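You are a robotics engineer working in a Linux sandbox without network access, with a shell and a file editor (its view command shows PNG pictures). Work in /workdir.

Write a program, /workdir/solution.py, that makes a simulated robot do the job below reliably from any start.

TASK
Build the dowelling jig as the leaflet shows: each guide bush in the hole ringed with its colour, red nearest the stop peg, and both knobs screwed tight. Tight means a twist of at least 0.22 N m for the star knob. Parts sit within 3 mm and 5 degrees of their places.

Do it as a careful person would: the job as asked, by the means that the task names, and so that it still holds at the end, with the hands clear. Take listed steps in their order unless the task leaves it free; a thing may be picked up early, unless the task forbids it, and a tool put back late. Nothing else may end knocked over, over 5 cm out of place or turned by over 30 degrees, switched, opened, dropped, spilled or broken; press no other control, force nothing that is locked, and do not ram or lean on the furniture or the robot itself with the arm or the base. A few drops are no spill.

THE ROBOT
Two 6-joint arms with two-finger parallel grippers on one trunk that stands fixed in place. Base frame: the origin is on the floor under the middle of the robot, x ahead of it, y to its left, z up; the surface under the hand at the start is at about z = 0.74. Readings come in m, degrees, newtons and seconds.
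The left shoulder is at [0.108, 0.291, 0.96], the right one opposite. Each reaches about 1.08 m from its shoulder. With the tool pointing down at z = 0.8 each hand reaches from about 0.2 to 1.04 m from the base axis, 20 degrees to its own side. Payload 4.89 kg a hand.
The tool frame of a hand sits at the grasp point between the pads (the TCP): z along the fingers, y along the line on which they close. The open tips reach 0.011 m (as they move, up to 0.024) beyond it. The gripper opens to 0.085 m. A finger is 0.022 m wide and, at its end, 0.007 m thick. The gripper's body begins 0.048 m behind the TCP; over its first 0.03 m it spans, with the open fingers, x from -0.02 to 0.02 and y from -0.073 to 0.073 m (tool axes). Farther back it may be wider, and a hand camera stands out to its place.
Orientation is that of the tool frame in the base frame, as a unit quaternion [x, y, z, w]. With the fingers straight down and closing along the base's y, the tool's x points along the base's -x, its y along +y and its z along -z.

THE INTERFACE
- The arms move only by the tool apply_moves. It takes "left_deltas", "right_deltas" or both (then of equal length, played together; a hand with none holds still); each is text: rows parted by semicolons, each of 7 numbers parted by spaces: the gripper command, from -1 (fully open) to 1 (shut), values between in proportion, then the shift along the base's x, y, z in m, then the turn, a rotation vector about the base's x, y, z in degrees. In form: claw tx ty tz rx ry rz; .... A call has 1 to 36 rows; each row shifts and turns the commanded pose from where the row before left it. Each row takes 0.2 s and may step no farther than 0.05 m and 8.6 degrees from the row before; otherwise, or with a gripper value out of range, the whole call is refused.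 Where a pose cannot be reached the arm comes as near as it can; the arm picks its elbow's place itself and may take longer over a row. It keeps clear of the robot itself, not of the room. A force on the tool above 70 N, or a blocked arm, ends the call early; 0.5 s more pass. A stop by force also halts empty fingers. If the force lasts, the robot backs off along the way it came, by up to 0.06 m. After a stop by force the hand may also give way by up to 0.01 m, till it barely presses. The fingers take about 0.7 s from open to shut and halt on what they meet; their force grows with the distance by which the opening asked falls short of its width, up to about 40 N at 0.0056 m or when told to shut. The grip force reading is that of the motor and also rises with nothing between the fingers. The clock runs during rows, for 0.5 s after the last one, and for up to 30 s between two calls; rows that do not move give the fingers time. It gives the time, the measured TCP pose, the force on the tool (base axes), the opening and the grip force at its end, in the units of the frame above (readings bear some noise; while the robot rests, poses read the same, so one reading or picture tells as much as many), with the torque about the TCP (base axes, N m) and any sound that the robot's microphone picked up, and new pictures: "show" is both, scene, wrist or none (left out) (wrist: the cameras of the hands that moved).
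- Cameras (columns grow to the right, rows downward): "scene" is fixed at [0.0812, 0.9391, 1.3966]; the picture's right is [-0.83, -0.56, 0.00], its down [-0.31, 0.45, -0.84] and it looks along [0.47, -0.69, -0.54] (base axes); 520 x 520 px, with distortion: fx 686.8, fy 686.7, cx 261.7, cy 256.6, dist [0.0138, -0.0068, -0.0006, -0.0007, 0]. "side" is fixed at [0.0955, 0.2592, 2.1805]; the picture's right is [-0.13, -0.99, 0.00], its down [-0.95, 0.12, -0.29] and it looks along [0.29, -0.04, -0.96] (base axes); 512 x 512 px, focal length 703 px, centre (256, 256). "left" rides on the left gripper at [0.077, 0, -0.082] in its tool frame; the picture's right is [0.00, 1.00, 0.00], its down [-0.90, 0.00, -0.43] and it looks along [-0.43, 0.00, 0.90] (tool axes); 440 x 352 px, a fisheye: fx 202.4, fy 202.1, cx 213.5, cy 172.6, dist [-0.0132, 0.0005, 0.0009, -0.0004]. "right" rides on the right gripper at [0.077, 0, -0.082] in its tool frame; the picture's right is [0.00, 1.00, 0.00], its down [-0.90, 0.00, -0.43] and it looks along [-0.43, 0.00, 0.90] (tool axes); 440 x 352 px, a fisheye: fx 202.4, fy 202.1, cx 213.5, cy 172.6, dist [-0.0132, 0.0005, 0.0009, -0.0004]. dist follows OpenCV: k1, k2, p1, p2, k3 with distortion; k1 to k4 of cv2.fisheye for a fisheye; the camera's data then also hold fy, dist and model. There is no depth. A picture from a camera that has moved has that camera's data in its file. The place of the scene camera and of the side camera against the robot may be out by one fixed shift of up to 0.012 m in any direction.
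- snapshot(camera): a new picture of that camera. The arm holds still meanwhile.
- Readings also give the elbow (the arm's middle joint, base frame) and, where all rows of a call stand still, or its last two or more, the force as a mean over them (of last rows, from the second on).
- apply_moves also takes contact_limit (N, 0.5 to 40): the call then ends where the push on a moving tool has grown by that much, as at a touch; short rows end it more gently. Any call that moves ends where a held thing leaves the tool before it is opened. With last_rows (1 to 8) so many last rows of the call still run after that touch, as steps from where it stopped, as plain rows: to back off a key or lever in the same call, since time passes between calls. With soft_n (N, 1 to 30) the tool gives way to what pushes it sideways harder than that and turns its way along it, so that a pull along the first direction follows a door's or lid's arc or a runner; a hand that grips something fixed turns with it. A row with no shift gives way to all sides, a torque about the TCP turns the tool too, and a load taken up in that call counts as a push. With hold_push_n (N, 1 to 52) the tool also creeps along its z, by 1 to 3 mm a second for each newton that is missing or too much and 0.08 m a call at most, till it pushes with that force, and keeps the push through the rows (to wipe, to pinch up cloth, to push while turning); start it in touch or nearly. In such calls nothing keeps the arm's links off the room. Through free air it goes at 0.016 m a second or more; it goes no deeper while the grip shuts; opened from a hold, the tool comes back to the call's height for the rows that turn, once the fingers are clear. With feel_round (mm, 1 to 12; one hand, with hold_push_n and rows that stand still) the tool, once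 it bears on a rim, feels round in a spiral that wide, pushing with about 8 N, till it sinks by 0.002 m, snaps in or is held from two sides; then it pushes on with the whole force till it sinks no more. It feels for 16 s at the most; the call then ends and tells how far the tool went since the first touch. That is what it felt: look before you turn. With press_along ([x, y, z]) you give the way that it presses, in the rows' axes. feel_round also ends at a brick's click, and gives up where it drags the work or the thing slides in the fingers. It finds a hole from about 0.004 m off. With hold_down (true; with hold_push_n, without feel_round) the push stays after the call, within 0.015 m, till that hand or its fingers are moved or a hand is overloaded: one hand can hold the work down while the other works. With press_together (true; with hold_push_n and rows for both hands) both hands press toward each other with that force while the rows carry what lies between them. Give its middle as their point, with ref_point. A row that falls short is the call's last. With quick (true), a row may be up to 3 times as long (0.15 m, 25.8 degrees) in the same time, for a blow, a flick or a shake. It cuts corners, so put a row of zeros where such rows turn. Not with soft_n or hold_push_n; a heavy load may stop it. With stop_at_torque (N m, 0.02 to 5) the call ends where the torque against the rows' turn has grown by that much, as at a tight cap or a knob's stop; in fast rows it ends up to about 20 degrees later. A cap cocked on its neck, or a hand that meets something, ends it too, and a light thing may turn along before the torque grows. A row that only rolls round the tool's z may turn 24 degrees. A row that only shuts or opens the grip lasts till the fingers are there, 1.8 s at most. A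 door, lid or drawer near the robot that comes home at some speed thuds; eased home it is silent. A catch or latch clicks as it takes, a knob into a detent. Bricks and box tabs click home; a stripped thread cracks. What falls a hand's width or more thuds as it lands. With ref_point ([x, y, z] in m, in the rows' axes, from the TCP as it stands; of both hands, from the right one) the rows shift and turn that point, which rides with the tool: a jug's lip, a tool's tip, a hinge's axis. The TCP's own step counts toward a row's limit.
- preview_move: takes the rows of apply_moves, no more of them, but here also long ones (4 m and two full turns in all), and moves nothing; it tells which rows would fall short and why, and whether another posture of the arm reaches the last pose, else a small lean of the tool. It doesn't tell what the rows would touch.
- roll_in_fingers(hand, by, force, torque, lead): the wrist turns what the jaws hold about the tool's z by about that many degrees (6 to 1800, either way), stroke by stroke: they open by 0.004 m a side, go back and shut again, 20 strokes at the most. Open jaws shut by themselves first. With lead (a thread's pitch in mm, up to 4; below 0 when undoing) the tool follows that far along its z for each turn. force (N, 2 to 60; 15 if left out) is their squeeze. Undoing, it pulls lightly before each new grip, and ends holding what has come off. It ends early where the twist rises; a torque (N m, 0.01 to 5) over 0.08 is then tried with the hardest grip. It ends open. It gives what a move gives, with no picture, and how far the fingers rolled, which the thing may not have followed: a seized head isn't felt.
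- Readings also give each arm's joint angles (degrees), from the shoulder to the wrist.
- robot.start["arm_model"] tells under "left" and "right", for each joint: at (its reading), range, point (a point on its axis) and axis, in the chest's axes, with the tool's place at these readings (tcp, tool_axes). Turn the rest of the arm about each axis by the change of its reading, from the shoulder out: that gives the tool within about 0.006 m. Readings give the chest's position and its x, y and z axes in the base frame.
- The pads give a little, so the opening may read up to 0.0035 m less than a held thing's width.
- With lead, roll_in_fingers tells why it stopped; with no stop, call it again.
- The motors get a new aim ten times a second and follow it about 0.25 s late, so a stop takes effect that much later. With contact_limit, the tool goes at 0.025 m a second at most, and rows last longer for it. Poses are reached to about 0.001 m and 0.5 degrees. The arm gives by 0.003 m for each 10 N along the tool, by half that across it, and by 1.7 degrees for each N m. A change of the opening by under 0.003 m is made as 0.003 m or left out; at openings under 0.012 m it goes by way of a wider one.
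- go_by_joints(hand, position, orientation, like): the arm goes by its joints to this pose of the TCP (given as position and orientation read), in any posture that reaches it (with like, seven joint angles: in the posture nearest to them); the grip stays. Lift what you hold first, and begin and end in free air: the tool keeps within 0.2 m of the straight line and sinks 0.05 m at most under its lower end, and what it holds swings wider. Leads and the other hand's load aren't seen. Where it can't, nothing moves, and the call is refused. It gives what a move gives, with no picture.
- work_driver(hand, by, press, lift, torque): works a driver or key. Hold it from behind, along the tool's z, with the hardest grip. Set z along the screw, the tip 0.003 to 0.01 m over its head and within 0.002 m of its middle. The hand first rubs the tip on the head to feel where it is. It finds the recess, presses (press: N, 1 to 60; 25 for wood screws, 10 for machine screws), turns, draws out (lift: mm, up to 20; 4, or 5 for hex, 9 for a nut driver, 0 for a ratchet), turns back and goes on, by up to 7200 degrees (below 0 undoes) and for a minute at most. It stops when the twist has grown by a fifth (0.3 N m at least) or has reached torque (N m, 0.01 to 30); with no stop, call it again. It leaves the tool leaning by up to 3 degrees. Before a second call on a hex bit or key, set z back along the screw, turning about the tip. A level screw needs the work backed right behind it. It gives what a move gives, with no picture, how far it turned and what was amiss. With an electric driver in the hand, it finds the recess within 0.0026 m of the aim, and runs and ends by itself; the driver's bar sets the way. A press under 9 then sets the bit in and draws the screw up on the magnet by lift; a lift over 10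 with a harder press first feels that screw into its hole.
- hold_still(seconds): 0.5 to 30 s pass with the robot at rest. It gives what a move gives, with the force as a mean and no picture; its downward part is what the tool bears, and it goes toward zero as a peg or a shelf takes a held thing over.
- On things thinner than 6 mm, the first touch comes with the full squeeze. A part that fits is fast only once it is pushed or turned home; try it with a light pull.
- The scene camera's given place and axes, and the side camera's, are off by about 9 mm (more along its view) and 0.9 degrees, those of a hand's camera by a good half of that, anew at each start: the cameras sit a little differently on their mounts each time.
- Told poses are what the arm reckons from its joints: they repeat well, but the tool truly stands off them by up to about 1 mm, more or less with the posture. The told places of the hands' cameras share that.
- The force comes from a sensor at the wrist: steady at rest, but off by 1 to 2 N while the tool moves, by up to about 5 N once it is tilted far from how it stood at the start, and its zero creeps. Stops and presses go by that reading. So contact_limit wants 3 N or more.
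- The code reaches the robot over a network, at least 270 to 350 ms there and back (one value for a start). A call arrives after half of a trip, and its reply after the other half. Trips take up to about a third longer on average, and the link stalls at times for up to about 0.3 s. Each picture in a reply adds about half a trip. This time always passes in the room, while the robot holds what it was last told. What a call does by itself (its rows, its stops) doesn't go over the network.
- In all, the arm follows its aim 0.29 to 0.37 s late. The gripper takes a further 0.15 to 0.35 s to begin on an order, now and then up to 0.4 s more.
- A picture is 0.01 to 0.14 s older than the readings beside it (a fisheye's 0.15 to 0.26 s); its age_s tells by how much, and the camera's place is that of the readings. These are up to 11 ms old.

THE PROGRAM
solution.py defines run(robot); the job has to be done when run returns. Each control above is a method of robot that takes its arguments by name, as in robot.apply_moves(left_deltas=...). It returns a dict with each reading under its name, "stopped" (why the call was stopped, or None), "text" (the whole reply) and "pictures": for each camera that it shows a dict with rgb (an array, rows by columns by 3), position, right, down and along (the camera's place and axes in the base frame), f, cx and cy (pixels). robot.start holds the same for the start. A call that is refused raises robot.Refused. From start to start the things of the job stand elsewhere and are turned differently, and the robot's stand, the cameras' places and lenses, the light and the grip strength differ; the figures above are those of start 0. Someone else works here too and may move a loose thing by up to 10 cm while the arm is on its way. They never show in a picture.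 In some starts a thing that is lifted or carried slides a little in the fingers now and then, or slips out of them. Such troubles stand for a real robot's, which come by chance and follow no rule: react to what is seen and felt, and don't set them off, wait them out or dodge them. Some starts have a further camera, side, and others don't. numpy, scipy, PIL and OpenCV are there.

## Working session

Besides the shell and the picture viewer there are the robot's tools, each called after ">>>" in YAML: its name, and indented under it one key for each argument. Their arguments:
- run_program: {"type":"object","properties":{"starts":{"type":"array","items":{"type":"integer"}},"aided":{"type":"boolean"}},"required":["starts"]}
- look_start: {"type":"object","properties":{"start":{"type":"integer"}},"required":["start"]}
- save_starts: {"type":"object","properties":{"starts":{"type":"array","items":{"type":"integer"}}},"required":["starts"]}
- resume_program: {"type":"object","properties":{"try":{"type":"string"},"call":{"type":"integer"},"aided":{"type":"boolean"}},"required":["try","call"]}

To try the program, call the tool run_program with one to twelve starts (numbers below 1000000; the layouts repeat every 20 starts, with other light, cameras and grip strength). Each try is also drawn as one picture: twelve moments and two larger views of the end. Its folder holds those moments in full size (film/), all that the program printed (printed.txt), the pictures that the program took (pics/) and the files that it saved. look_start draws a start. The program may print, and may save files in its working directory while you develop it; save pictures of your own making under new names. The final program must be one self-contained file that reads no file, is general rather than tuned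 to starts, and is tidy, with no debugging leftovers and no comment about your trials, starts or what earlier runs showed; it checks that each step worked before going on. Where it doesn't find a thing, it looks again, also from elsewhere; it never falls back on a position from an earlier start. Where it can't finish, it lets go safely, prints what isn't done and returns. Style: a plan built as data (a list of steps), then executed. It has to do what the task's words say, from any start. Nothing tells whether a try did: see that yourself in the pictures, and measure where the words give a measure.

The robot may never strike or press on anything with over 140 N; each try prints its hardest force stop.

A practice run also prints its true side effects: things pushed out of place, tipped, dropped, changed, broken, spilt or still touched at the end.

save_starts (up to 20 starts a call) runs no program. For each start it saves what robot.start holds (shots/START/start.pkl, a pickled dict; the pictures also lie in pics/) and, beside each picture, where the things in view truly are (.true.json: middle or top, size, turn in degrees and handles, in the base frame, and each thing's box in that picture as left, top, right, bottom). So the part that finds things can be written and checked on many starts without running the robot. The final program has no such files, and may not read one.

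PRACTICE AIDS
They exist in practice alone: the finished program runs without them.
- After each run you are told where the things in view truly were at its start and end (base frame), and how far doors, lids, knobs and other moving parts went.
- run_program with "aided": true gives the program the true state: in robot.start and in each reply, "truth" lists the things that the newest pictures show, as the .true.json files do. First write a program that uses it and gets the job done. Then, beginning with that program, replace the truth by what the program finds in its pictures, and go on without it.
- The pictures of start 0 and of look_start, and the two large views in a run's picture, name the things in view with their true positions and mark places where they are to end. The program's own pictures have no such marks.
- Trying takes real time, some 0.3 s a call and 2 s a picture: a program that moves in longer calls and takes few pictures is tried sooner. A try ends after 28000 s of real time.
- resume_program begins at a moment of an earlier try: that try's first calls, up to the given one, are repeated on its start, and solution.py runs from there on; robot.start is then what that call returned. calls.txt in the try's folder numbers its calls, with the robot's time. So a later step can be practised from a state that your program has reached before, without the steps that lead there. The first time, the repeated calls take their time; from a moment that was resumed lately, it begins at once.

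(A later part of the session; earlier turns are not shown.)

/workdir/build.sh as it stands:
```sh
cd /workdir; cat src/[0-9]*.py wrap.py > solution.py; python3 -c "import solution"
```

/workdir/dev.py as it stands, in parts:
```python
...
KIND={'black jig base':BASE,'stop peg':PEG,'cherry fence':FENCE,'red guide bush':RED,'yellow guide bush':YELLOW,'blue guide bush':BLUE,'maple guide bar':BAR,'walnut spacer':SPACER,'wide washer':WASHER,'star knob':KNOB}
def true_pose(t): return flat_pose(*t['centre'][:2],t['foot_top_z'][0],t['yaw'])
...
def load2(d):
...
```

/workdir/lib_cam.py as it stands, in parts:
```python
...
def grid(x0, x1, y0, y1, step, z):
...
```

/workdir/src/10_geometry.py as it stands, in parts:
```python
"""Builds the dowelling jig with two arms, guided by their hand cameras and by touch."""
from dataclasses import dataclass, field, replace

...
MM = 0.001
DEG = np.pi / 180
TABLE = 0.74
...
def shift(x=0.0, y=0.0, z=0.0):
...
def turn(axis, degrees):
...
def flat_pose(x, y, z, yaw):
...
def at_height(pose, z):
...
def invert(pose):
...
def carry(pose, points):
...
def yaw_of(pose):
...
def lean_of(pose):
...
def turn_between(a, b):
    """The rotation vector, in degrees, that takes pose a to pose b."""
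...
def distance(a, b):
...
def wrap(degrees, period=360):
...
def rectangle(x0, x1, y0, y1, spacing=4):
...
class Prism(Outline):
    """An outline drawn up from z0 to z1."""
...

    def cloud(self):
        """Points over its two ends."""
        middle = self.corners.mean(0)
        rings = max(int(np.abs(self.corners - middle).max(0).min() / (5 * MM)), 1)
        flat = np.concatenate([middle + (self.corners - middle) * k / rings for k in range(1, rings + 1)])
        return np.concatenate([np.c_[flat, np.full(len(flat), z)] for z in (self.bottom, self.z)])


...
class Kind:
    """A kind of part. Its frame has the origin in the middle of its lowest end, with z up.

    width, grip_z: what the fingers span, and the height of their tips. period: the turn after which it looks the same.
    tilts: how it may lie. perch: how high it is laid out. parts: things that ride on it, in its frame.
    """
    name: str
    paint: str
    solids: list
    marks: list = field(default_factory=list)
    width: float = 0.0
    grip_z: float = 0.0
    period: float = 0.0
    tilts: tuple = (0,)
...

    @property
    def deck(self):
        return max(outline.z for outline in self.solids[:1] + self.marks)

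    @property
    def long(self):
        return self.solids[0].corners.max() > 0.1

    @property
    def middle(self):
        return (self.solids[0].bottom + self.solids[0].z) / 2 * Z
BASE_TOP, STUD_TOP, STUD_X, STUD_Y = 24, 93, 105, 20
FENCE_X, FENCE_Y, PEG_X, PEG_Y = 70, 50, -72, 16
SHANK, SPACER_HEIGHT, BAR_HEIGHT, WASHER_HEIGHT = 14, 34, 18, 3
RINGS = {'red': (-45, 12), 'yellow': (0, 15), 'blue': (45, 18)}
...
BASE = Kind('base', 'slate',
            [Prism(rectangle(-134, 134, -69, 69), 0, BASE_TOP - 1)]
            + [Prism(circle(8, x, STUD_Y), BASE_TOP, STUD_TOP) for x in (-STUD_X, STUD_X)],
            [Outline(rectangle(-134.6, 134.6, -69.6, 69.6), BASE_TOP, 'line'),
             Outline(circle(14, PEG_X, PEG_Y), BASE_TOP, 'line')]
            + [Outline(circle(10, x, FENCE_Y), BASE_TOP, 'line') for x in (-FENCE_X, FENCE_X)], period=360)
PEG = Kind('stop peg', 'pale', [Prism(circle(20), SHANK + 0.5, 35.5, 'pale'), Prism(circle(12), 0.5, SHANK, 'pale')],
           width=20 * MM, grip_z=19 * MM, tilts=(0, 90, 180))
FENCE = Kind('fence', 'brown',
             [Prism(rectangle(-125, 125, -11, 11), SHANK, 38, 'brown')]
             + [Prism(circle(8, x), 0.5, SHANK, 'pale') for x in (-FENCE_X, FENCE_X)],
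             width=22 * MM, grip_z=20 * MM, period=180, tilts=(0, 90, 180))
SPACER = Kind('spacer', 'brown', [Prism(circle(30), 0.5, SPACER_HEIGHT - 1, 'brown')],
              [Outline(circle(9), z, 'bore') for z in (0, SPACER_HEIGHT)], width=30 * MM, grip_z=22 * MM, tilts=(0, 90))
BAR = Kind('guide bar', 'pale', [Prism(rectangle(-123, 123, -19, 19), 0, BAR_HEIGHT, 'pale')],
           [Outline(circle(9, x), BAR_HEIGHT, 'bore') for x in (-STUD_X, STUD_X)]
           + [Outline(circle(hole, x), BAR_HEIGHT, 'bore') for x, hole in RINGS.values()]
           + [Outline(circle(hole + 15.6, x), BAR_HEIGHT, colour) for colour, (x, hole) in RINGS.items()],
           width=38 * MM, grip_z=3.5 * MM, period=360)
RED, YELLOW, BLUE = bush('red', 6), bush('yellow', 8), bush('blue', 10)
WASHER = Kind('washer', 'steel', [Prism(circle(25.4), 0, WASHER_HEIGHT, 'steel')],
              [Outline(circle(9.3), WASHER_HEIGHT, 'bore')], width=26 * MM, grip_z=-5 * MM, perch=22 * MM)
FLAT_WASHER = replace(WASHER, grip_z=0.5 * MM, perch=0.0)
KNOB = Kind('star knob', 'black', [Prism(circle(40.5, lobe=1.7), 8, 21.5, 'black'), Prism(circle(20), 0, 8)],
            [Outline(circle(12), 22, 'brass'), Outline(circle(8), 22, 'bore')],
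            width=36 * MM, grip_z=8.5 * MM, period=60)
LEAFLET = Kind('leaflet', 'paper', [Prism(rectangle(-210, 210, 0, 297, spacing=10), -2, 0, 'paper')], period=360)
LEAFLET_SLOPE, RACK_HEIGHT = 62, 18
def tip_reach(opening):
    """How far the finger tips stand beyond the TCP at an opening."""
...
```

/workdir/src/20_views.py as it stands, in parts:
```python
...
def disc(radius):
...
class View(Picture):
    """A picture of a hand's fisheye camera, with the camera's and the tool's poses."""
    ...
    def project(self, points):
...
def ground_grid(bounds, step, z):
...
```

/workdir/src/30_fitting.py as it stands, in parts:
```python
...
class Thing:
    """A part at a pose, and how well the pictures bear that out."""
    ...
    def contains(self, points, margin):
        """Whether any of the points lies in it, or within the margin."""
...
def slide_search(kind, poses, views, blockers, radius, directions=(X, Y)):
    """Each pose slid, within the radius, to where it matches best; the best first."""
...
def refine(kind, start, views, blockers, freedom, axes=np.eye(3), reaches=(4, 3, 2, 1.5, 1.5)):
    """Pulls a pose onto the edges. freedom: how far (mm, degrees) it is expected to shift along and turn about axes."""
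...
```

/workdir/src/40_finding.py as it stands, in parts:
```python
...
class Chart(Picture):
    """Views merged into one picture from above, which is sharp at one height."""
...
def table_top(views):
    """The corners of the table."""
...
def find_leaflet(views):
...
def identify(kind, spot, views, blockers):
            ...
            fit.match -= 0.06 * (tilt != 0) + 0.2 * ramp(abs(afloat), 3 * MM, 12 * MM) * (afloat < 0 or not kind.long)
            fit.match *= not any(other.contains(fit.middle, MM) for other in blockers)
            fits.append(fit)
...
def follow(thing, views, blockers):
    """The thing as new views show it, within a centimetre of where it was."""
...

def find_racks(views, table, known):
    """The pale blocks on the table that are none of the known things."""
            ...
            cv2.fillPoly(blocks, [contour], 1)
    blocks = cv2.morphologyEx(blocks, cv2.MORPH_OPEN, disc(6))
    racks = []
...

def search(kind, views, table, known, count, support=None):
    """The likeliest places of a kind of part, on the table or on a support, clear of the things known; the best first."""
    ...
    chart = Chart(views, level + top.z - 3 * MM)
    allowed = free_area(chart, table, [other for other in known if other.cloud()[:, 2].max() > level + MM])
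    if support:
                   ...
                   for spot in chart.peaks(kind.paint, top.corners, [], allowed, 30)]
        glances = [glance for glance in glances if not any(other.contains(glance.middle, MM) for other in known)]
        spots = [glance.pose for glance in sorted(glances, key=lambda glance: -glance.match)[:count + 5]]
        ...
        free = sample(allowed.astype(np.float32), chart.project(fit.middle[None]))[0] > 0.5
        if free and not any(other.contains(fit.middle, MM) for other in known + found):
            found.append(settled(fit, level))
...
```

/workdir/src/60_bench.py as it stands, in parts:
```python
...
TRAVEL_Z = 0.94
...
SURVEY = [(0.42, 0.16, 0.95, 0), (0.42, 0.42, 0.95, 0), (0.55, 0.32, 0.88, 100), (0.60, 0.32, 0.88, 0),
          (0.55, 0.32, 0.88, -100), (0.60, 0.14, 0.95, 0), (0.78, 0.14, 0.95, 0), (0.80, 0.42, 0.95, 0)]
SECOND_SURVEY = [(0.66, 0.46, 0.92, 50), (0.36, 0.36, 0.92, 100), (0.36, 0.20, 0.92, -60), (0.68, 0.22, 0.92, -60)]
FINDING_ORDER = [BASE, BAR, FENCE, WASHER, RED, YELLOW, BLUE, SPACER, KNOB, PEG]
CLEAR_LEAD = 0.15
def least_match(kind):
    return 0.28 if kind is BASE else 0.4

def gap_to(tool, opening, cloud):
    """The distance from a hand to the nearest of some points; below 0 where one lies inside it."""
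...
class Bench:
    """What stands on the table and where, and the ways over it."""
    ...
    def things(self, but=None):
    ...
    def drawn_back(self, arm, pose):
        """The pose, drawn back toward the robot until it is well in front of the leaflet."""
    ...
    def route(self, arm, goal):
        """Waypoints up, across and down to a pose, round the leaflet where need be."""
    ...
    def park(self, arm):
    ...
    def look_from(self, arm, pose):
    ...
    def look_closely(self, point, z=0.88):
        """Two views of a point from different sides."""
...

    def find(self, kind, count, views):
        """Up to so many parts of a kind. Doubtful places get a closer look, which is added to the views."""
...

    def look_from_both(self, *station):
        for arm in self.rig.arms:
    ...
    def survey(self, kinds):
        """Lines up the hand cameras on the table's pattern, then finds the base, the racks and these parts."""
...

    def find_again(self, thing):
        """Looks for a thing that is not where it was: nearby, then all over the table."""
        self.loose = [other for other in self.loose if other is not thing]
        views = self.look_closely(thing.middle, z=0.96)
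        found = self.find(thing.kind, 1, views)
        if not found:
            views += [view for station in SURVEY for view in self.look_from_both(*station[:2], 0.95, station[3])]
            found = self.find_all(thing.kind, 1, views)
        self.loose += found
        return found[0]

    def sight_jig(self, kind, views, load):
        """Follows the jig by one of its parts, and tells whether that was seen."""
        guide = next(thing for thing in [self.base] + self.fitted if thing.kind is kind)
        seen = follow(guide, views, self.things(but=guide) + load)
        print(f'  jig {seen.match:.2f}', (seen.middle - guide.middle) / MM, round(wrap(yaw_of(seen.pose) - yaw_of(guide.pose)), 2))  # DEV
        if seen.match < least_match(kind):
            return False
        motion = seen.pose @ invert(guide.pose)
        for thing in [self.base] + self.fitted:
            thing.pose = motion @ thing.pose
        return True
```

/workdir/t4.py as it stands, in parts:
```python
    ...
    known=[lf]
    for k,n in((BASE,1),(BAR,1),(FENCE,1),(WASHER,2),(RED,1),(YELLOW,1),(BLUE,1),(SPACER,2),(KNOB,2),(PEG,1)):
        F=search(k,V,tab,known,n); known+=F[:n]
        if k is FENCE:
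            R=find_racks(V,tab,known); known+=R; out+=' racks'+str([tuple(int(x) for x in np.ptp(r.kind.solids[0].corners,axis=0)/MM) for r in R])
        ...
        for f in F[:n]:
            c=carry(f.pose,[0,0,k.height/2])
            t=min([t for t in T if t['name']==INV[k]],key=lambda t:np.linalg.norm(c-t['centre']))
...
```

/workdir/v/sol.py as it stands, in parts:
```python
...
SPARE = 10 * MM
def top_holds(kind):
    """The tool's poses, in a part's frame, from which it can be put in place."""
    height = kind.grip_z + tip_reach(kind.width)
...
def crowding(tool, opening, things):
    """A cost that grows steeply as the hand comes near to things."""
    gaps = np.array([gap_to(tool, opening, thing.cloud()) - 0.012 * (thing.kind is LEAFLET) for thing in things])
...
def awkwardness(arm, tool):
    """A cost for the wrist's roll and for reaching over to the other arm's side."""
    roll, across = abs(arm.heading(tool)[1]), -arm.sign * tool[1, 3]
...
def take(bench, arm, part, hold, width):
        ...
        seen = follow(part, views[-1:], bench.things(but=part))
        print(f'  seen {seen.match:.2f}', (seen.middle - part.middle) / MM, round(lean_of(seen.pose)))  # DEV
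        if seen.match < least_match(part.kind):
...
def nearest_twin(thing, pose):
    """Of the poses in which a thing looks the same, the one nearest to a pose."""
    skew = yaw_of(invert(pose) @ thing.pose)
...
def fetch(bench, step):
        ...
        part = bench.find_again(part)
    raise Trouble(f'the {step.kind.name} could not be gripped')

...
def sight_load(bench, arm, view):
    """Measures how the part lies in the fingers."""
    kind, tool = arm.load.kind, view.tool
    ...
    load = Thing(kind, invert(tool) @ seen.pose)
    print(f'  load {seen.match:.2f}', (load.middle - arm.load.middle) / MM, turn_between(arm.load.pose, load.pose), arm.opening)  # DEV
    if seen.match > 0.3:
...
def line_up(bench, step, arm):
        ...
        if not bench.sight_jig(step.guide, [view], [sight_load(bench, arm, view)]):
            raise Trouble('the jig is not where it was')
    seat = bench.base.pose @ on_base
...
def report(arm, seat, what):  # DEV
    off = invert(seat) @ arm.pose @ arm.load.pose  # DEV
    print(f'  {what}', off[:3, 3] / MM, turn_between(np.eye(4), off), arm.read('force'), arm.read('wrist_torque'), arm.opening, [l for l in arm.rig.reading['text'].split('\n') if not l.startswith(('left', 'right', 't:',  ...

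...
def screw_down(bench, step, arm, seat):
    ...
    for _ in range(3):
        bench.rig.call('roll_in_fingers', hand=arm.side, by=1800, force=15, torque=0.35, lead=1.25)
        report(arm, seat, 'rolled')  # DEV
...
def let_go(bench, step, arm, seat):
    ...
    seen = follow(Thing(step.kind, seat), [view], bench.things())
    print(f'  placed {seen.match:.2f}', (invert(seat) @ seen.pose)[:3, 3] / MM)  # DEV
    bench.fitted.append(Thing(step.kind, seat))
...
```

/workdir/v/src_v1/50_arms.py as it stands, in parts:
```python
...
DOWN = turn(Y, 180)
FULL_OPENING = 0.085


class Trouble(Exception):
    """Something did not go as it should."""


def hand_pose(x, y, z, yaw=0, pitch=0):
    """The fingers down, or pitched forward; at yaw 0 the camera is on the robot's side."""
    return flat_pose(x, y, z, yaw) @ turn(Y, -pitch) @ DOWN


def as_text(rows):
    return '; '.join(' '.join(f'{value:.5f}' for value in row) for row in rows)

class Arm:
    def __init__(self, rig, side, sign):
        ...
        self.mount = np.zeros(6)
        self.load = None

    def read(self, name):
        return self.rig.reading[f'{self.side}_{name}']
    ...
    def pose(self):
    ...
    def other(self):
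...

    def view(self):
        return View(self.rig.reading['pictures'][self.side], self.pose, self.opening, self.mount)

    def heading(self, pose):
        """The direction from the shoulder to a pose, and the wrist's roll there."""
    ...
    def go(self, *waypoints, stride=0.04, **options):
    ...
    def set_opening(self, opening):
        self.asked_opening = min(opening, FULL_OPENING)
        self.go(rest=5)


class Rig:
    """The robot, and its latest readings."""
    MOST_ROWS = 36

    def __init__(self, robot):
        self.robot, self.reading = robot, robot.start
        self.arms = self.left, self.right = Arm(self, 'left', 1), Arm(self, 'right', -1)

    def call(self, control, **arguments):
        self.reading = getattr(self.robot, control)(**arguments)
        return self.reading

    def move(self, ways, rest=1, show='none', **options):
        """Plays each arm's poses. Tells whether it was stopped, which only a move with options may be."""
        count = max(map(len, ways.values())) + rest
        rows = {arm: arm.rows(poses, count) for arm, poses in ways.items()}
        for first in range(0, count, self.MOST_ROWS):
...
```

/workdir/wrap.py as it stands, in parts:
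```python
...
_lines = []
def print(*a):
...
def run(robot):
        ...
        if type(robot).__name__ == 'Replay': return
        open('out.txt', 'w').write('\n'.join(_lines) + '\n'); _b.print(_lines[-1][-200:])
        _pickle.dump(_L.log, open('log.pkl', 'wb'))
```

```bash
cd /workdir; python3 - <<'E'
def sub(f,a,b,n=1):
    s=open(f).read(); assert s.count(a)>=1,(f,a); open(f,'w').write(s.replace(a,b) if n==0 else s.replace(a,b,n))
f='src/40_finding.py'
sub(f,"[other for other in known if other.cloud()[:, 2].max() > level + MM])","[other for other in known if not support or other.cloud()[:, 2].max() > level + MM])")
sub(f,"if not any(other.contains(glance.middle, MM) for other in known)]","if not glance.clashes(known)]")
sub(f,"if free and not any(other.contains(fit.middle, MM) for other in known + found):","if free and not fit.clashes(known + found):")
sub(f,"fit.match *= not any(other.contains(fit.middle, MM) for other in blockers)","fit.match *= not fit.clashes(blockers)")
sub('src/30_fitting.py','''    def cloud(self):
        return carry''','''    def clashes(self, others):
        return any(other.contains(self.middle, min(4 * MM, self.kind.deck / 3)) for other in others)

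    def cloud(self):
        return carry''')
a='src/50_arms.py'
sub(a,'''    """Something did not go as it should."""
''','''    """Something did not go as it should."""


class Lost(Trouble):
    """A part is not where it was thought to be."""

    def __init__(self, thing, how):
        super().__init__(f'the {thing.kind.name} {how}')
        self.thing = thing
''')
sub(a,'''        self.load = None

''','''        self.load, self.load_width = None, 0.0

''')
sub(a,'''    def view(self):
        return View(self.rig.reading['pictures'][self.side], self.pose, self.opening, self.mount)
''','''    @property
    def held(self):
        """The load, which is kept in the tool's frame, in the robot's."""
        return Thing(self.load.kind, self.pose @ self.load.pose)

    def view(self):
        view = View(self.rig.reading['pictures'][self.side], self.pose, self.opening, self.mount)
        view.held = [self.held] if self.load else []
        return view
''')
sub(a,'''        self.go(rest=5)
''','''        self.go(rest=5)

    def grip(self, load, width):
        """Shuts the fingers, and tells whether they hold something of this width."""
        self.set_opening(0)
        print('  grip', self.opening, self.read('grasp_force'))  # DEV
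        if -4 * MM < self.opening - width < 3 * MM:
            self.load, self.load_width = load, self.opening
        else:
            self.set_opening(max(self.opening, width) + SPARE)
        return bool(self.load)

    def release(self):
        self.load = None
        self.set_opening(self.load_width + SPARE)
''')
sub(a,'FULL_OPENING = 0.085\n','FULL_OPENING, SPARE = 0.085, 10 * MM\n')
sub(a,'''        self.reading = getattr(self.robot, control)(**arguments)
''','''        self.reading = getattr(self.robot, control)(**arguments)
        for arm in self.arms:
            if arm.load and arm.opening < arm.load_width - 5 * MM:
                dropped, arm.load = arm.held, None
                print('  DROP', self.reading['stopped'], dropped.middle / MM)  # DEV
                raise Lost(dropped, 'slipped out of the fingers')
''')
sub(a,'''    def call(self, control''','''    @property
    def holder(self):
        return next((arm for arm in self.arms if arm.load), None)

    def call(self, control''')

b='src/60_bench.py'
s=open(b).read()
i=s.index('    def find(self')
j=s.index('    def look_from_both')
s=s[:i]+'''    def candidates(self, kind, count, views, anywhere):
        """Where a kind of part may be: as parts are laid out, or anywhere, which takes in the tops of other things."""
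        places = [(kind, None)]
        if anywhere:
            flat = FLAT_WASHER if kind.perch else kind
            decks = [self.base] + self.racks + [thing for thing in self.fitted + self.loose if thing.kind is BAR]
            places += [(flat, deck) for deck in decks + [None] * (flat is not kind)]
        fits = [fit for sought, deck in places for fit in search(sought, views, self.table, self.things(), count, deck)]
        return sorted(fits, key=lambda fit: -fit.match)

    def find(self, kind, count, views, anywhere=False):
        """Up to so many parts of a kind. Doubtful places get a closer look, which is added to the views."""
        fits = self.candidates(kind, count, views, anywhere)
        weakest = fits[count - 1].match if len(fits) >= count else 0
        rivals = [fit for fit in fits[:count + 2] if fit.match > max(weakest - CLEAR_LEAD, least_match(kind) / 2)]
        print(kind.name, [(round(float(f.match), 2), f.middle / MM, round(lean_of(f.pose))) for f in rivals])  # DEV
        if len(rivals) > count or weakest < least_match(kind):
            for fit in rivals:
                if fit.match < weakest + CLEAR_LEAD:
                    views += self.look_closely(fit.middle)
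            fits = self.candidates(kind, count, views, anywhere)
            print('  again', [(round(float(f.match), 2), f.middle / MM, round(lean_of(f.pose))) for f in fits[:count + 1]])  # DEV
        return [fit for fit in fits[:count] if fit.match > least_match(kind)]

    def find_all(self, kind, count, views, anywhere=False):
        for stations in ([], SECOND_SURVEY):
            for station in stations:
                views += self.look_from_both(*station)
            found = self.find(kind, count, views, anywhere)
            if len(found) == count:
                return found
        raise Trouble(f'no {kind.name} is to be seen')

'''+s[j:]
i=s.index('    def find_again')
s=s[:i]+'''    def find_again(self, thing):
        """Looks for a thing that is not where it was: nearby, then all over the table."""
        self.loose = [other for other in self.loose if other is not thing]
        kind = WASHER if thing.kind is FLAT_WASHER else thing.kind
        views = self.look_closely(thing.middle, z=0.96)
        found = [fit for fit in self.find(kind, 1, views, anywhere=True) if fit.match > least_match(kind) + CLEAR_LEAD]
        if not found:
            views += [view for x, y, _, yaw in SURVEY for view in self.look_from_both(x, y, 0.95, yaw)]
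            found = self.find_all(kind, 1, views, anywhere=True)
        self.loose += found

    def jig(self):
        """The base with what has been fitted to it, as one thing."""
        parts = [Thing(part.kind, invert(self.base.pose) @ part.pose) for part in self.fitted]
        return Thing(replace(BASE, parts=parts), self.base.pose)

    def move_jig(self, motion):
        for thing in [self.base] + self.fitted:
            thing.pose = motion @ thing.pose

    def sight_jig(self, views, blockers=()):
        """Follows the jig, and tells whether it was seen. A faint sighting counts only if it shows no change."""
        jig = self.jig()
        seen = follow(jig, views, [self.leaflet, *self.racks, *self.loose, *blockers])
        moved = np.linalg.norm(seen.cloud() - jig.cloud(), axis=1).max()
        print(f'  jig {seen.match:.2f}', (seen.middle - jig.middle)[:2] / MM, round(wrap(yaw_of(seen.pose) - yaw_of(jig.pose)), 2))  # DEV
        if seen.match < (0.2 if moved < 2.5 * MM else 0.4):
            return False
        self.move_jig(seen.pose @ invert(jig.pose))
        return True

    def find_jig(self, arm):
        """Looks for the jig from high up and from three sides."""
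        jig = self.jig()
        poses = [hand_pose(*jig.middle[:2], 1.0, yaw) @ shift(x=-0.04) for yaw in (-60, 0, 60)]
        views = [self.look_from(arm, self.drawn_back(arm, pose)) for pose in poses]
        known = [self.leaflet] + self.racks + self.loose
        fits = [follow(jig, views, known)] + search(jig.kind, views, self.table, known, 1)
        seen = max(fits, key=lambda fit: fit.match)
        print(f'  find_jig {seen.match:.2f}', (seen.middle - jig.middle)[:2] / MM, round(wrap(yaw_of(seen.pose) - yaw_of(jig.pose)), 2))  # DEV
        if seen.match < 0.25:
            raise Trouble('the jig is not to be seen')
        self.move_jig(seen.pose @ invert(jig.pose))
'''
s=s.replace("0.28 if kind is BASE else 0.4","0.28 if kind is BASE else 0.4")
open(b,'w').write(s)
E
cat > src/70_steps.py <<'E'


# ---------------------------------------------------------------- picking up

MEETING = (0.48, 0.0, 0.93)


def top_holds(kind):
    """The tool's poses, in a part's frame, from which it can be put in place."""
    height = kind.grip_z + tip_reach(kind.width)
    if kind.long:
        return [turn(Z, end) @ shift(-offset * MM, 0, height) @ DOWN for offset in (25, 35, 12, -10) for end in (0, 180)]
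    return [turn(Z, yaw) @ shift(z=height) @ DOWN for yaw in range(0, 360, kind.period or 15)]


def tipped_holds(part):
    """The holds on a part that lies on its side or top which leave room for the other hand, and their width."""
    kind, lying = part.kind, lean_of(part.pose) < 135
    if kind.long:
        width = kind.deck - SHANK * MM if lying else kind.width
        spots = [shift(x * MM, 0, kind.middle[2]) @ turn(X, -90 if lying else 180) @ turn(Z, yaw)
                 for x in (-45, 45) for yaw in (0, 180)]
    else:
        stem = kind.solids[-1]
        width = 2 * stem.corners.max()
        spots = [shift(z=min(stem.z, SHANK * MM) - (13 if lying else 2) * MM) @ turn(X, -90 if lying else 180) @ turn(Z, yaw)
                 for yaw in range(-90, 270, 180 if lying else 30)]
    depth = kind.width / 2 - 2 * MM if lying else 0
    return [spot @ shift(z=tip_reach(width) - depth) @ DOWN for spot in spots], width


def crowding(tool, opening, things):
    """A cost that grows steeply as the hand comes near to things."""
    gaps = np.array([gap_to(tool, opening, thing.cloud()) - 0.012 * (thing.kind is LEAFLET) for thing in things])
    return np.exp(-gaps / (4 * MM)).sum()


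def awkwardness(arm, tool):
    """A cost for the wrist's roll and for reaching over to the other arm's side."""
    roll, across = abs(arm.heading(tool)[1]), -arm.sign * tool[1, 3]
    return 0.05 * (roll / 180) ** 2 + 0.5 * max(across, 0) + 100 * (roll > 163) + 100 * (across > 0.28)


def cheapest(options):
    return min(options, key=lambda option: option[0])


def best_seat(bench, step, arm, hold):
    """Of the part's right poses on the jig, the one that suits this arm and hold best, after its cost."""
    options = []
    for yaw in range(0, 360, step.kind.period if step.kind.long else 15):
        seat = bench.base.pose @ step.seat @ turn(Z, yaw)
        tool = shift(z=step.short) @ seat @ hold
        options.append((crowding(tool, step.kind.width + SPARE, bench.things()) + awkwardness(arm, tool), seat))
    return cheapest(options)


def best_meeting(giver, kind, hold):
    """How to hand over a part so held: the cost, the part's pose in the air, and the other hand's hold on it."""
    lean = giver.sign * lean_of(hold @ DOWN) / 2
    taking = shift(*MEETING) @ turn(X, lean) @ DOWN
    options = []
    for top in top_holds(kind):
        giving = taking @ invert(top) @ hold
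        askew = 1 - giving[:3, 2] @ (turn(X, -lean) @ DOWN)[:3, 2]
        apart = abs(top[0, 3] - hold[0, 3]) if kind.long else 0.07
        cost = 200 * askew + 100 * (abs(giver.heading(giving)[1]) > 135) + 20 * abs(apart - 0.07) + 100 * (apart < 0.06)
        options.append((cost, taking @ invert(top), top))
    return cheapest(options)


def choose_hold(bench, step, part):
    """The arm, hold and width that keep farthest from everything else, now and later."""
    kind, tipped = part.kind, lean_of(part.pose) > 45
    holds, width = tipped_holds(part) if tipped else (top_holds(kind), kind.width)
    around = [thing for thing in bench.things(but=part) if not thing.contains(part.pose[:3, 3], (2 * MM + kind.perch) * (not kind.long))]
    options = []
    for rank, hold in enumerate(holds):
        now = crowding(part.pose @ hold, width + SPARE, around)
        for arm in bench.rig.arms:
            if tipped:
                later = best_meeting(arm, kind, hold)[0]
            else:
                later = best_seat(bench, step, arm, hold)[0] + 0.02 * (rank // 2) if kind.long else 0
            options.append((now + awkwardness(arm, part.pose @ hold) + later, arm, hold, width))
    print(f'  hold cost {cheapest(options)[0]:.2f}', cheapest(options)[1].side)  # DEV
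    return cheapest(options)[1:]


def nearest_twin(thing, pose):
    """Of the poses in which a thing looks the same, the one nearest to a pose."""
    skew = yaw_of(invert(pose) @ thing.pose)
    return thing.pose @ turn(Z, (wrap(skew, thing.kind.period) if thing.kind.period else 0) - skew)


def fetch(bench, step):
    """Comes down on a part for a step, looking twice on the way, and lifts it."""
    seat = carry(bench.base.pose, step.seat[:3, 3])
    parts = [thing for thing in bench.loose if thing.kind.name == step.kind.name]
    part = min(parts, key=lambda thing: np.linalg.norm(thing.middle - seat))
    arm, hold, width = choose_hold(bench, step, part)
    arm.asked_opening = width + SPARE
    clear = part.cloud()[:, 2].max() + 5 * MM - carry(part.pose @ hold, tip_reach(width) * Z)[2]
    for look, back in ((partial(bench.look_from, arm), clear + 0.05), (arm.look, clear)):
        seen = follow(part, [look(part.pose @ hold @ shift(z=-back))], bench.things(but=part))
        print(f'  seen {seen.match:.2f}', (seen.middle - part.middle)[:2] / MM, round(lean_of(seen.pose)))  # DEV
        if seen.match < least_match(part.kind):
            raise Lost(part, 'is not where it was')
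        part.pose = nearest_twin(seen, part.pose)
    arm.go(part.pose @ hold, stride=0.004, contact_limit=5)
    note('at', (invert(part.pose @ hold) @ arm.pose)[:3, 3] / MM, arm.rig.reading['stopped'])  # DEV
    if distance(arm.pose, part.pose @ hold) > 3 * MM or not arm.grip(Thing(part.kind, invert(hold)), width):
        raise Lost(part, 'could not be gripped')
    bench.loose.remove(part)
    arm.go(shift(z=0.02) @ arm.pose, stride=0.01, rest=0)


def sight_load(arm, view):
    """Measures how the part lies in the fingers."""
    kind, axes = arm.load.kind, view.tool[:3, :3]
    view.held = []
    guess = slide_search(kind, [arm.held.pose], [view], [], 6 * MM, directions=axes.T[:2])[0]
    freedom = (3, 0.7, 1.5, 0.3, 3, 1) if kind.long else (3, 0.7, 0.5, 0.3, 0.5, 3)
    seen = refine(kind, guess.pose, [view], [], freedom, axes, reaches=(3, 2, 1.5, 1.5))
    load = Thing(kind, invert(view.tool) @ seen.pose)
    print(f'  load {seen.match:.2f}', (load.middle - arm.load.middle) / MM, turn_between(arm.load.pose, load.pose), arm.opening)  # DEV
    if seen.match > least_match(kind):
        arm.load = load
    view.held = [arm.held]
    return view


def hand_over(bench, giver):
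    """Passes a tipped part to the other hand, which takes it from its top."""
    taker, kind = giver.other, giver.load.kind
    _, in_air, top = best_meeting(giver, kind, invert(giver.load.pose))
    sight_load(giver, bench.look_from(giver, in_air @ invert(giver.load.pose)))
    taking = giver.held.pose @ top
    taker.asked_opening = kind.width + SPARE
    taker.go(*bench.route(taker, taking @ shift(z=-0.1)), taking @ shift(z=-0.04), show='wrist')  # DEV show
    taker.go(taking, stride=0.004, contact_limit=5, show='both')  # DEV show
    note('meet', (invert(taking) @ taker.pose)[:3, 3] / MM, turn_between(taking, taker.pose), bench.rig.reading['stopped'], giver.read('joint angles'), taker.read('joint angles'))  # DEV
    taken = distance(taker.pose, taking) < 3 * MM and taker.grip(Thing(kind, invert(top)), kind.width)
    if taken:
        giver.release()
    empty = giver if taken else taker
    empty.go(empty.pose @ shift(z=-0.1), stride=0.02)
    if not taken:
        raise Trouble(f'the {kind.name} could not be handed over')


# ---------------------------------------------------------------- putting in place

def line_up(bench, step, arm):
    """Sights the part and the jig, brings the part just over its place, and tells its pose there."""
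    on_base = invert(bench.base.pose) @ best_seat(bench, step, arm, invert(arm.load.pose))[1]
    hover = bench.base.pose @ shift(y=-on_base[1, 3]) @ on_base @ invert(arm.load.pose)
    views = [sight_load(arm, bench.look_from(arm, at_height(hover, TRAVEL_Z)))]
    if not bench.sight_jig(views):
        bench.find_jig(arm)
        views = []
    hover = shift(z=step.entry + 0.015) @ bench.base.pose @ on_base @ invert(arm.load.pose)
    views.append(sight_load(arm, bench.look_from(arm, hover)))
    if not bench.sight_jig(views):
        raise Trouble('the jig is not where it was')
    seat = bench.base.pose @ on_base
    arm.go(shift(z=step.entry + 4 * MM) @ seat @ invert(arm.load.pose), stride=0.01, rest=2)
    return seat


def height_over(arm, seat):
    return arm.held.pose[2, 3] - seat[2, 3]


def note(*words):  # DEV
    print('  ' + ' '.join(str(word)[:70] for word in words))  # DEV


def report(arm, seat, what):  # DEV
    off = invert(seat) @ arm.pose @ (arm.load or arm.last_load).pose  # DEV
    arm.last_load = arm.load or arm.last_load  # DEV
    print(f'  {what}', off[:3, 3] / MM, turn_between(np.eye(4), off), arm.read('force'), arm.read('wrist_torque')[2], arm.opening, [l[:75] for l in arm.rig.reading['text'].split('\n') if not l.startswith(('left', 'right', 't:', 'chest', 'truth'))])  # DEV


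def enter(step, arm, seat):
    """Lowers the part into its hole or over its stud as far as it goes, feeling for the way if it meets the rim."""
    def lower():
        arm.go(shift(z=(step.short or -1.5 * MM) - height_over(arm, seat)) @ arm.pose, stride=0.003, contact_limit=6)
        report(arm, seat, 'lowered')  # DEV
        return height_over(arm, seat) < step.entry - 4 * MM

    if not (lower() or lower()):
        arm.go(rest=3, hold_push_n=10, feel_round=4)
        report(arm, seat, 'felt')  # DEV
        if not lower():
            raise Trouble(f'the {step.name} does not go in')


def press_home(bench, step, arm, seat):
    enter(step, arm, seat)
    for force in (12, 30):
        arm.go(rest=10, hold_push_n=force)
        report(arm, seat, 'pushed')  # DEV
        if height_over(arm, seat) < 1.5 * MM:
            return arm.release()
    raise Trouble(f'the {step.name} does not go home')


def slip_on(bench, step, arm, seat):
    enter(step, arm, seat)
    if height_over(arm, seat) > step.short + 2 * MM:
        arm.go(shift(z=step.short - height_over(arm, seat)) @ arm.pose, stride=0.003, soft_n=3)
        report(arm, seat, 'eased')  # DEV
    arm.release()


def screw_tight(bench, step, arm, seat):
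    enter(step, arm, seat)
    arm.load = None
    for _ in range(5):
        text = bench.rig.call('roll_in_fingers', hand=arm.side, by=1800, force=15, torque=KNOB_TORQUE, lead=THREAD_PITCH)['text']
        report(arm, seat, 'rolled')  # DEV
        arm.asked_opening = arm.opening
        if 'torque asked for' in text:
            return
    raise Lost(Thing(step.kind, seat), 'does not come tight')


def check_seated(bench, step, arm, seat):
    """Draws the hand off, and looks whether the part sits in its place."""
    part = Thing(step.kind, seat)
    views = [arm.look(shift(z=0.02) @ arm.pose, at_height(arm.pose, TRAVEL_Z), stride=0.02)]
    for look_again in (True, False):
        if not bench.sight_jig(views, [part]):
            bench.find_jig(arm)
        part.pose = bench.base.pose @ step.seat
        seen = follow(part, views, bench.things())
        print(f'  placed {seen.match:.2f}', (invert(part.pose) @ seen.pose)[:3, 3] / MM)  # DEV
        if seen.match > 0.2 and distance(seen.pose, part.pose) < 2.5 * MM:
            return bench.fitted.append(Thing(step.kind, part.pose @ turn(Z, yaw_of(invert(part.pose) @ seen.pose) * (step.kind is KNOB))))
        if look_again:
            views = bench.look_closely(part.middle, z=0.92)
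    raise Lost(part, 'does not sit in its place')


def put_away(bench, arm):
    """Sets what the hand holds down on the nearest free piece of the table."""
    upright = flat_pose(0, 0, 0, 90) @ DOWN
    drop = TABLE - carry(upright, arm.load.cloud())[:, 2].min()
    options = []
    for spot in ground_grid((0.42, 0.72, -0.45, 0.46), 0.03, max(drop, TABLE + tip_reach(arm.opening) + MM)).reshape(-1, 3):
        tool = shift(*spot) @ upright
        taken = any(thing.contains(carry(tool, arm.load.cloud()[::3]), 0.02) for thing in bench.things())
        options.append((100 * taken + crowding(tool, arm.opening + SPARE, bench.things()) + awkwardness(arm, tool)
                        + distance(tool, arm.pose), tool))
    tool = cheapest(options)[1]
    bench.park(arm.other)
    arm.go(*bench.route(arm, shift(z=0.02) @ tool))
    arm.go(tool, stride=0.003, contact_limit=5)
    bench.loose.append(arm.held)
    arm.release()
E
cat > src/80_plan.py <<'E'


# ---------------------------------------------------------------- the plan

KNOB_TORQUE, THREAD_PITCH = 0.35, 1.25
ATTEMPTS = 6


@dataclass(eq=False)
class Step:
    """A part, its seat on the base, and how it is put there.

    entry: how far over its seat the part first meets its hole or stud.
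    short: how far over its seat it is let go, where the fingers cannot follow it down.
    """
    name: str
    kind: Kind
    action: callable
    seat: np.ndarray
    entry: float
    short: float = 0.0


def in_hole(kind, x, y, z):
    return Step(kind.name, kind, press_home, shift(x * MM, y * MM, (z - SHANK) * MM), SHANK * MM)


def on_stud(name, kind, action, x, z, short=0):
    return Step(name, kind, action, shift(x * MM, STUD_Y * MM, z * MM), (STUD_TOP - z) * MM, short * MM)


BAR_Z = BASE_TOP + SPACER_HEIGHT
BAR_TOP = BAR_Z + BAR_HEIGHT
STUDS = {'first': -STUD_X, 'second': STUD_X}

PLAN = [
    in_hole(PEG, PEG_X, PEG_Y, BASE_TOP),
    in_hole(FENCE, 0, FENCE_Y, BASE_TOP),
    *(on_stud(f'{which} spacer', SPACER, slip_on, x, BASE_TOP, short=4) for which, x in STUDS.items()),
    on_stud('guide bar', BAR, press_home, 0, BAR_Z),
    *(in_hole(kind, RINGS[kind.paint][0], STUD_Y, BAR_TOP) for kind in (RED, YELLOW, BLUE)),
    *(on_stud(f'{which} washer', WASHER, slip_on, x, BAR_TOP, short=7) for which, x in STUDS.items()),
    *(on_stud(f'{which} knob', KNOB, screw_tight, x, BAR_TOP + WASHER_HEIGHT) for which, x in STUDS.items()),
]


def carry_out(bench, step):
    """Does one step, taking it up again after a trouble."""
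    rig, lost = bench.rig, None
    for _ in range(ATTEMPTS):
        try:
            if lost:
                bench.find_again(lost)
                lost = None
            if not rig.holder:
                fetch(bench, step)
            if lean_of(DOWN @ rig.holder.load.pose) > 45:
                hand_over(bench, rig.holder)
            arm = rig.holder
            seat = line_up(bench, step, arm)
            step.action(bench, step, arm, seat)
            return check_seated(bench, step, arm, seat)
        except Trouble as trouble:
            print(f'Trouble: {trouble}.')
            lost = trouble.thing if isinstance(trouble, Lost) else lost
    raise Trouble(f'the {step.name} could not be fitted')


def run(robot):
    bench, to_do = Bench(Rig(robot)), list(PLAN)
    try:
        bench.survey([step.kind for step in PLAN])
        while to_do:
            print(to_do[0].name.upper(), len(robot.log), bench.rig.reading['t'])  # DEV
            carry_out(bench, to_do[0])
            to_do.pop(0)
    except (Trouble, robot.Refused) as trouble:
        print(f'Stopped, as {trouble}.')
    try:
        while bench.rig.holder:
            put_away(bench, bench.rig.holder)
        for arm in bench.rig.arms:
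            bench.park(arm)
    except (Trouble, robot.Refused) as trouble:
        print(f'The hands could not be cleared, as {trouble}.')
    print('Not done: ' + ', '.join(step.name for step in to_do) if to_do else 'The jig is built.')
E
sed -i 's/^from dataclasses import dataclass, field, replace/&\nfrom functools import partial/' src/10_geometry.py
python3 - <<'E'
f='/workdir/wrap.py'
s=open(f).read()
s=s.replace("_b.print(_lines[-1][-200:])","_b.print(' | '.join([l for l in _lines[:-1] if l.startswith(('Trouble','Stopped','The hands'))]+[_lines[-1][-300:]]))")
open(f,'w').write(s)
E
bash build.sh; sed -i 's/k.height/max(s.z for s in k.solids)/' t4.py; time bash t4.sh
```

```text
009_start40 leaf 0.87 d[ 0.9  -1.63] sl62 base 0.51/0.17 guid 0.61/0.22 racks[(47, 214), (118, 43), (190, 33)] fenc 0.79/0.36 wash 0.54 0.52/0.38 red  0.73/- yell 0.98/0.26 blue 0.87/- spac 0.72 0.57/0.14 star 0.68 0.55/0.17 stop 0.82/0.49[0.52 0.33] 60s
009_start42 leaf 0.83 d[ 0.17 -0.08] sl63 base 0.53/0.07 guid 0.73/0.17 racks[(47, 173), (41, 118), (189, 34)] fenc 0.91/0.41 wash 0.64 0.63/0.32 red  0.89/- yell 0.94/0.38 blue 0.89/- spac 0.77 0.67/0.21 star 0.73 0.59/0.11 stop 0.76/0.69[0.41 0.23] 61s
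009_start43 leaf 0.80 d[ 1.27 -0.32] sl62 base 0.53/0.14 guid 0.68/0.20 racks[(47, 215), (119, 43)] fenc 0.89/0.44 wash 0.62 0.61/0.45[0.43 0.14] red  0.81/- yell 0.94/0.37 blue 0.83/- spac 0.72 0.54/0.19 star 0.60 0.58/0.12 stop 0.64!!(e660 l90/0 y0 [0.88 0.55 0.75])/0.58[0.28 0.27] 53s
009_start46 leaf 0.64 d[ 1.92 -1.11] sl62 base 0.45/0.10 guid 0.68/0.19 racks[(67, 214), (115, 42), (146, 35)] fenc 0.78/0.38 wash 0.48 0.48/0.33 red  0.70/- yell 0.95/0.23 blue 0.81/- spac 0.77 0.67/0.30 star 0.71 0.57!!(e1 l0/0 y4 [0.71 0.1  0.75])/0.13 stop 0.87/0.69[0.98 0.6 ] 54s
009_start48 leaf 0.75 d[0.47 0.47] sl62 base 0.49/0.04 guid 0.56/0.19 racks[(90, 42), (50, 214), (115, 42), (189, 35)] fenc 0.86!!(e3 l0/0 y0 [0.36 0.11 0.76])/0.33 wash 0.66 0.56/0.39 red  0.80/- yell 0.92/0.36 blue 0.85/- spac 0.74 0.71/0.19 star 0.68 0.62/0.13 stop 0.73/0.43[0.52 0.28] 66s
009_start54 leaf 0.79 d[-0.39 -0.62] sl62 base 0.48/0.07 guid 0.62/0.18 racks[(47, 211), (118, 41), (189, 34)] fenc 0.88!!(e3 l2/0 y0 [0.28 0.   0.76])/0.39 wash 0.56 0.53/0.33 red  0.79/- yell 0.88/0.37 blue 0.79/- spac 0.64 0.54/0.27 star 0.66 0.59/0.17 stop 0.61/0.47[0.89 0.59] 59s
009_start57 leaf 0.68 d[ 0.9  -0.41] sl63 base 0.51/0.09 guid 0.82/0.20 racks[(35, 28), (48, 213), (115, 40), (188, 35)] fenc 0.95/0.39 wash 0.59 0.54/0.40 red  0.87/- yell 0.87/0.37 blue 0.84/- spac 0.69 0.61/0.29 star 0.65 0.61/0.18 stop 0.69/0.53[0.35 0.54] 54s
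009_start58 leaf 0.71 d[ 0.95 -0.91] sl61 base 0.54/0.05 guid 0.69/0.16 racks[(48, 211), (113, 43), (189, 65)] fenc 0.78/0.46 wash 0.51 0.48/0.39 red  0.80/- yell 0.33!!(e624 l0/0 y0 [ 0.53 -0.37  0.75])/0.23 blue 0.91/- spac 0.70 0.63/0.39 star 0.69 0.09!!(e317 l0/0 y12 [0.79 0.24 0.75])/- stop 0.62/0.59[0.94 0.66] 54s
real	3m56.930s
user	6m38.395s
sys	0m5.464s
```

```bash
cd /workdir; cat > t9.py <<'E'
from dev import *
V,T,_,_=load2(sys.argv[1])
tab=table_top(V); lf=find_leaflet(V); known=[lf]
for k in (BASE,BAR,FENCE): known+=search(k,V,tab,known,1)[:1]
R=find_racks(V,tab,known)
c=Chart(V,TABLE+0.018)
im=np.clip(np.exp(c.logs)*[90,105,135],0,255).astype(np.uint8)[...,::-1].copy()
im=cv2.resize(im,None,fx=2,fy=2)
for r in R:
    cv2.polylines(im,[np.round(2*c.project(carry(r.pose,np.c_[r.kind.solids[0].corners,np.zeros(len(r.kind.solids[0].corners))]))).astype(np.int32)],True,(0,255,0),1)
cv2.imwrite('v/m.png',im[100:800,100:1400])
print([(t['name'],t['centre']) for t in T if 'yellow' in t['name']])
E
python3 t9.py 009_start58
```

```text
[('yellow guide bush', [0.423, 0.243, 0.753])]
```

View /workdir/v/m.png

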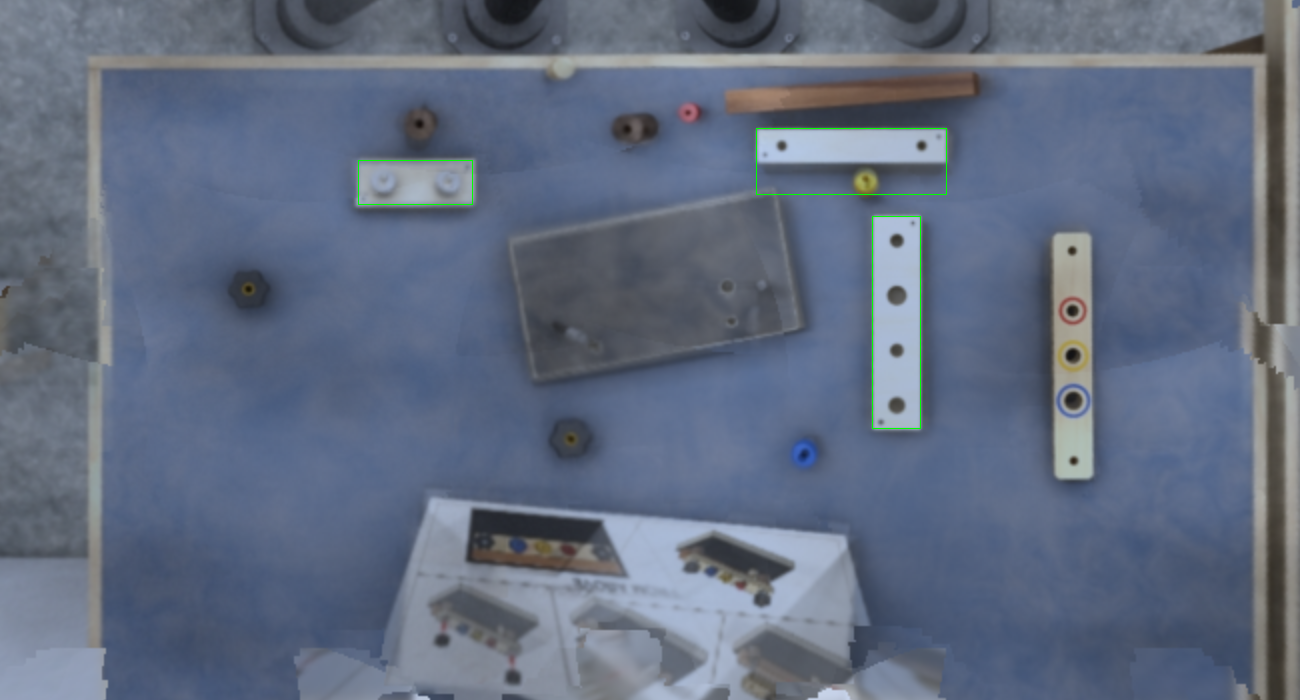

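```bash
cd /workdir; python3 - <<'E'
def sub(f,a,b,n=1):
    s=open(f).read(); assert s.count(a)>=1,(f,a); open(f,'w').write(s.replace(a,b) if n==0 else s.replace(a,b,n))
f='src/40_finding.py'
s=open(f).read()
i=s.index("    blocks = cv2.morphologyEx(blocks, cv2.MORPH_OPEN, disc(6))")
j=s.index("def search(")
s=s[:i]+'''    count, labels = cv2.connectedComponents(cv2.morphologyEx(blocks, cv2.MORPH_OPEN, disc(6)))
    racks = []
    for points in (chart.grid[labels == label] for label in range(1, count)):
        x, y, _ = points.mean(0)
        along = np.linalg.eigh(np.cov(points[:, :2].T))[1][:, 1]
        pose = flat_pose(x, y, TABLE, np.arctan2(along[1], along[0]) / DEG)
        spans = [bulk(values) for values in carry(invert(pose), points).T[:2] / MM]
        if np.ptp(spans[0]) > 45 and cv2.pointPolygonTest(table, (x, y), True) > 0.035:
            racks.append(Thing(Kind('rack', 'pale', [Prism(rectangle(*spans[0], *spans[1]), 0, RACK_HEIGHT)]), pose))
    return racks


'''+s[j:]
s=s.replace('''def find_racks(''','''def bulk(values):
    """The span of the values, without thin tails."""
    density = (np.abs(values[:, None] - values[::5]) < 3).sum(1)
    dense = values[density > 0.4 * density.max()]
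    return dense.min(), dense.max()


def find_racks(''')
open(f,'w').write(s)
sub('src/60_bench.py','[BASE, BAR, FENCE, WASHER, RED, YELLOW, BLUE, SPACER, KNOB, PEG]','[BASE, BAR, FENCE, RED, YELLOW, BLUE, WASHER, SPACER, KNOB, PEG]')
s=open('t4.py').read()
s=s.replace("(WASHER,2),(RED,1),(YELLOW,1),(BLUE,1),","(RED,1),(YELLOW,1),(BLUE,1),(WASHER,2),").replace("if k is FENCE:","if k is BLUE:")
open('t4.py','w').write(s)
E
cat > t10.py <<'E'
from dev import *
for s in sys.argv[1:]:
    V,T,_,_=load2(s)
    tab=table_top(V); known=[find_leaflet(V)]+[Thing(KIND[t['name']],true_pose(t)) for t in T if KIND.get(t['name']) in (BASE,BAR,FENCE,RED,BLUE)]
    print(s,[tuple(int(x) for x in np.ptp(r.kind.solids[0].corners,axis=0)/MM) for r in find_racks(V,tab,known)])
E
python3 t10.py 009_start{40,42,43,46,48,54,57,58}; bash build.sh
```

```text
009_start40 [(186, 34), (114, 43), (212, 42)]
009_start42 [(184, 34), (112, 42), (170, 44)]
009_start43 [(116, 42), (216, 42)]
009_start46 [(142, 32), (112, 42), (210, 49)]
009_start48 [(186, 36), (114, 42), (214, 42), (78, 35)]
009_start54 [(186, 34), (112, 42), (208, 44)]
009_start57 [(184, 34), (112, 40), (210, 46), (155, 53)]
009_start58 [(174, 34), (110, 44), (208, 48)]
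```

```bash
cd /workdir; sed -i 's/for k in (BASE,BAR,FENCE):/for k in (BASE,BAR,FENCE,RED,YELLOW,BLUE):/' t9.py; python3 t9.py 009_start57; cp v/m.png v/a.png; python3 t9.py 009_start48; python3 mont.py v/m.png 1 0.7 - v/a.png v/m.png
```

```text
[('yellow guide bush', [0.511, 0.109, 0.753])]
[('yellow guide bush', [0.581, 0.335, 0.753])]
```

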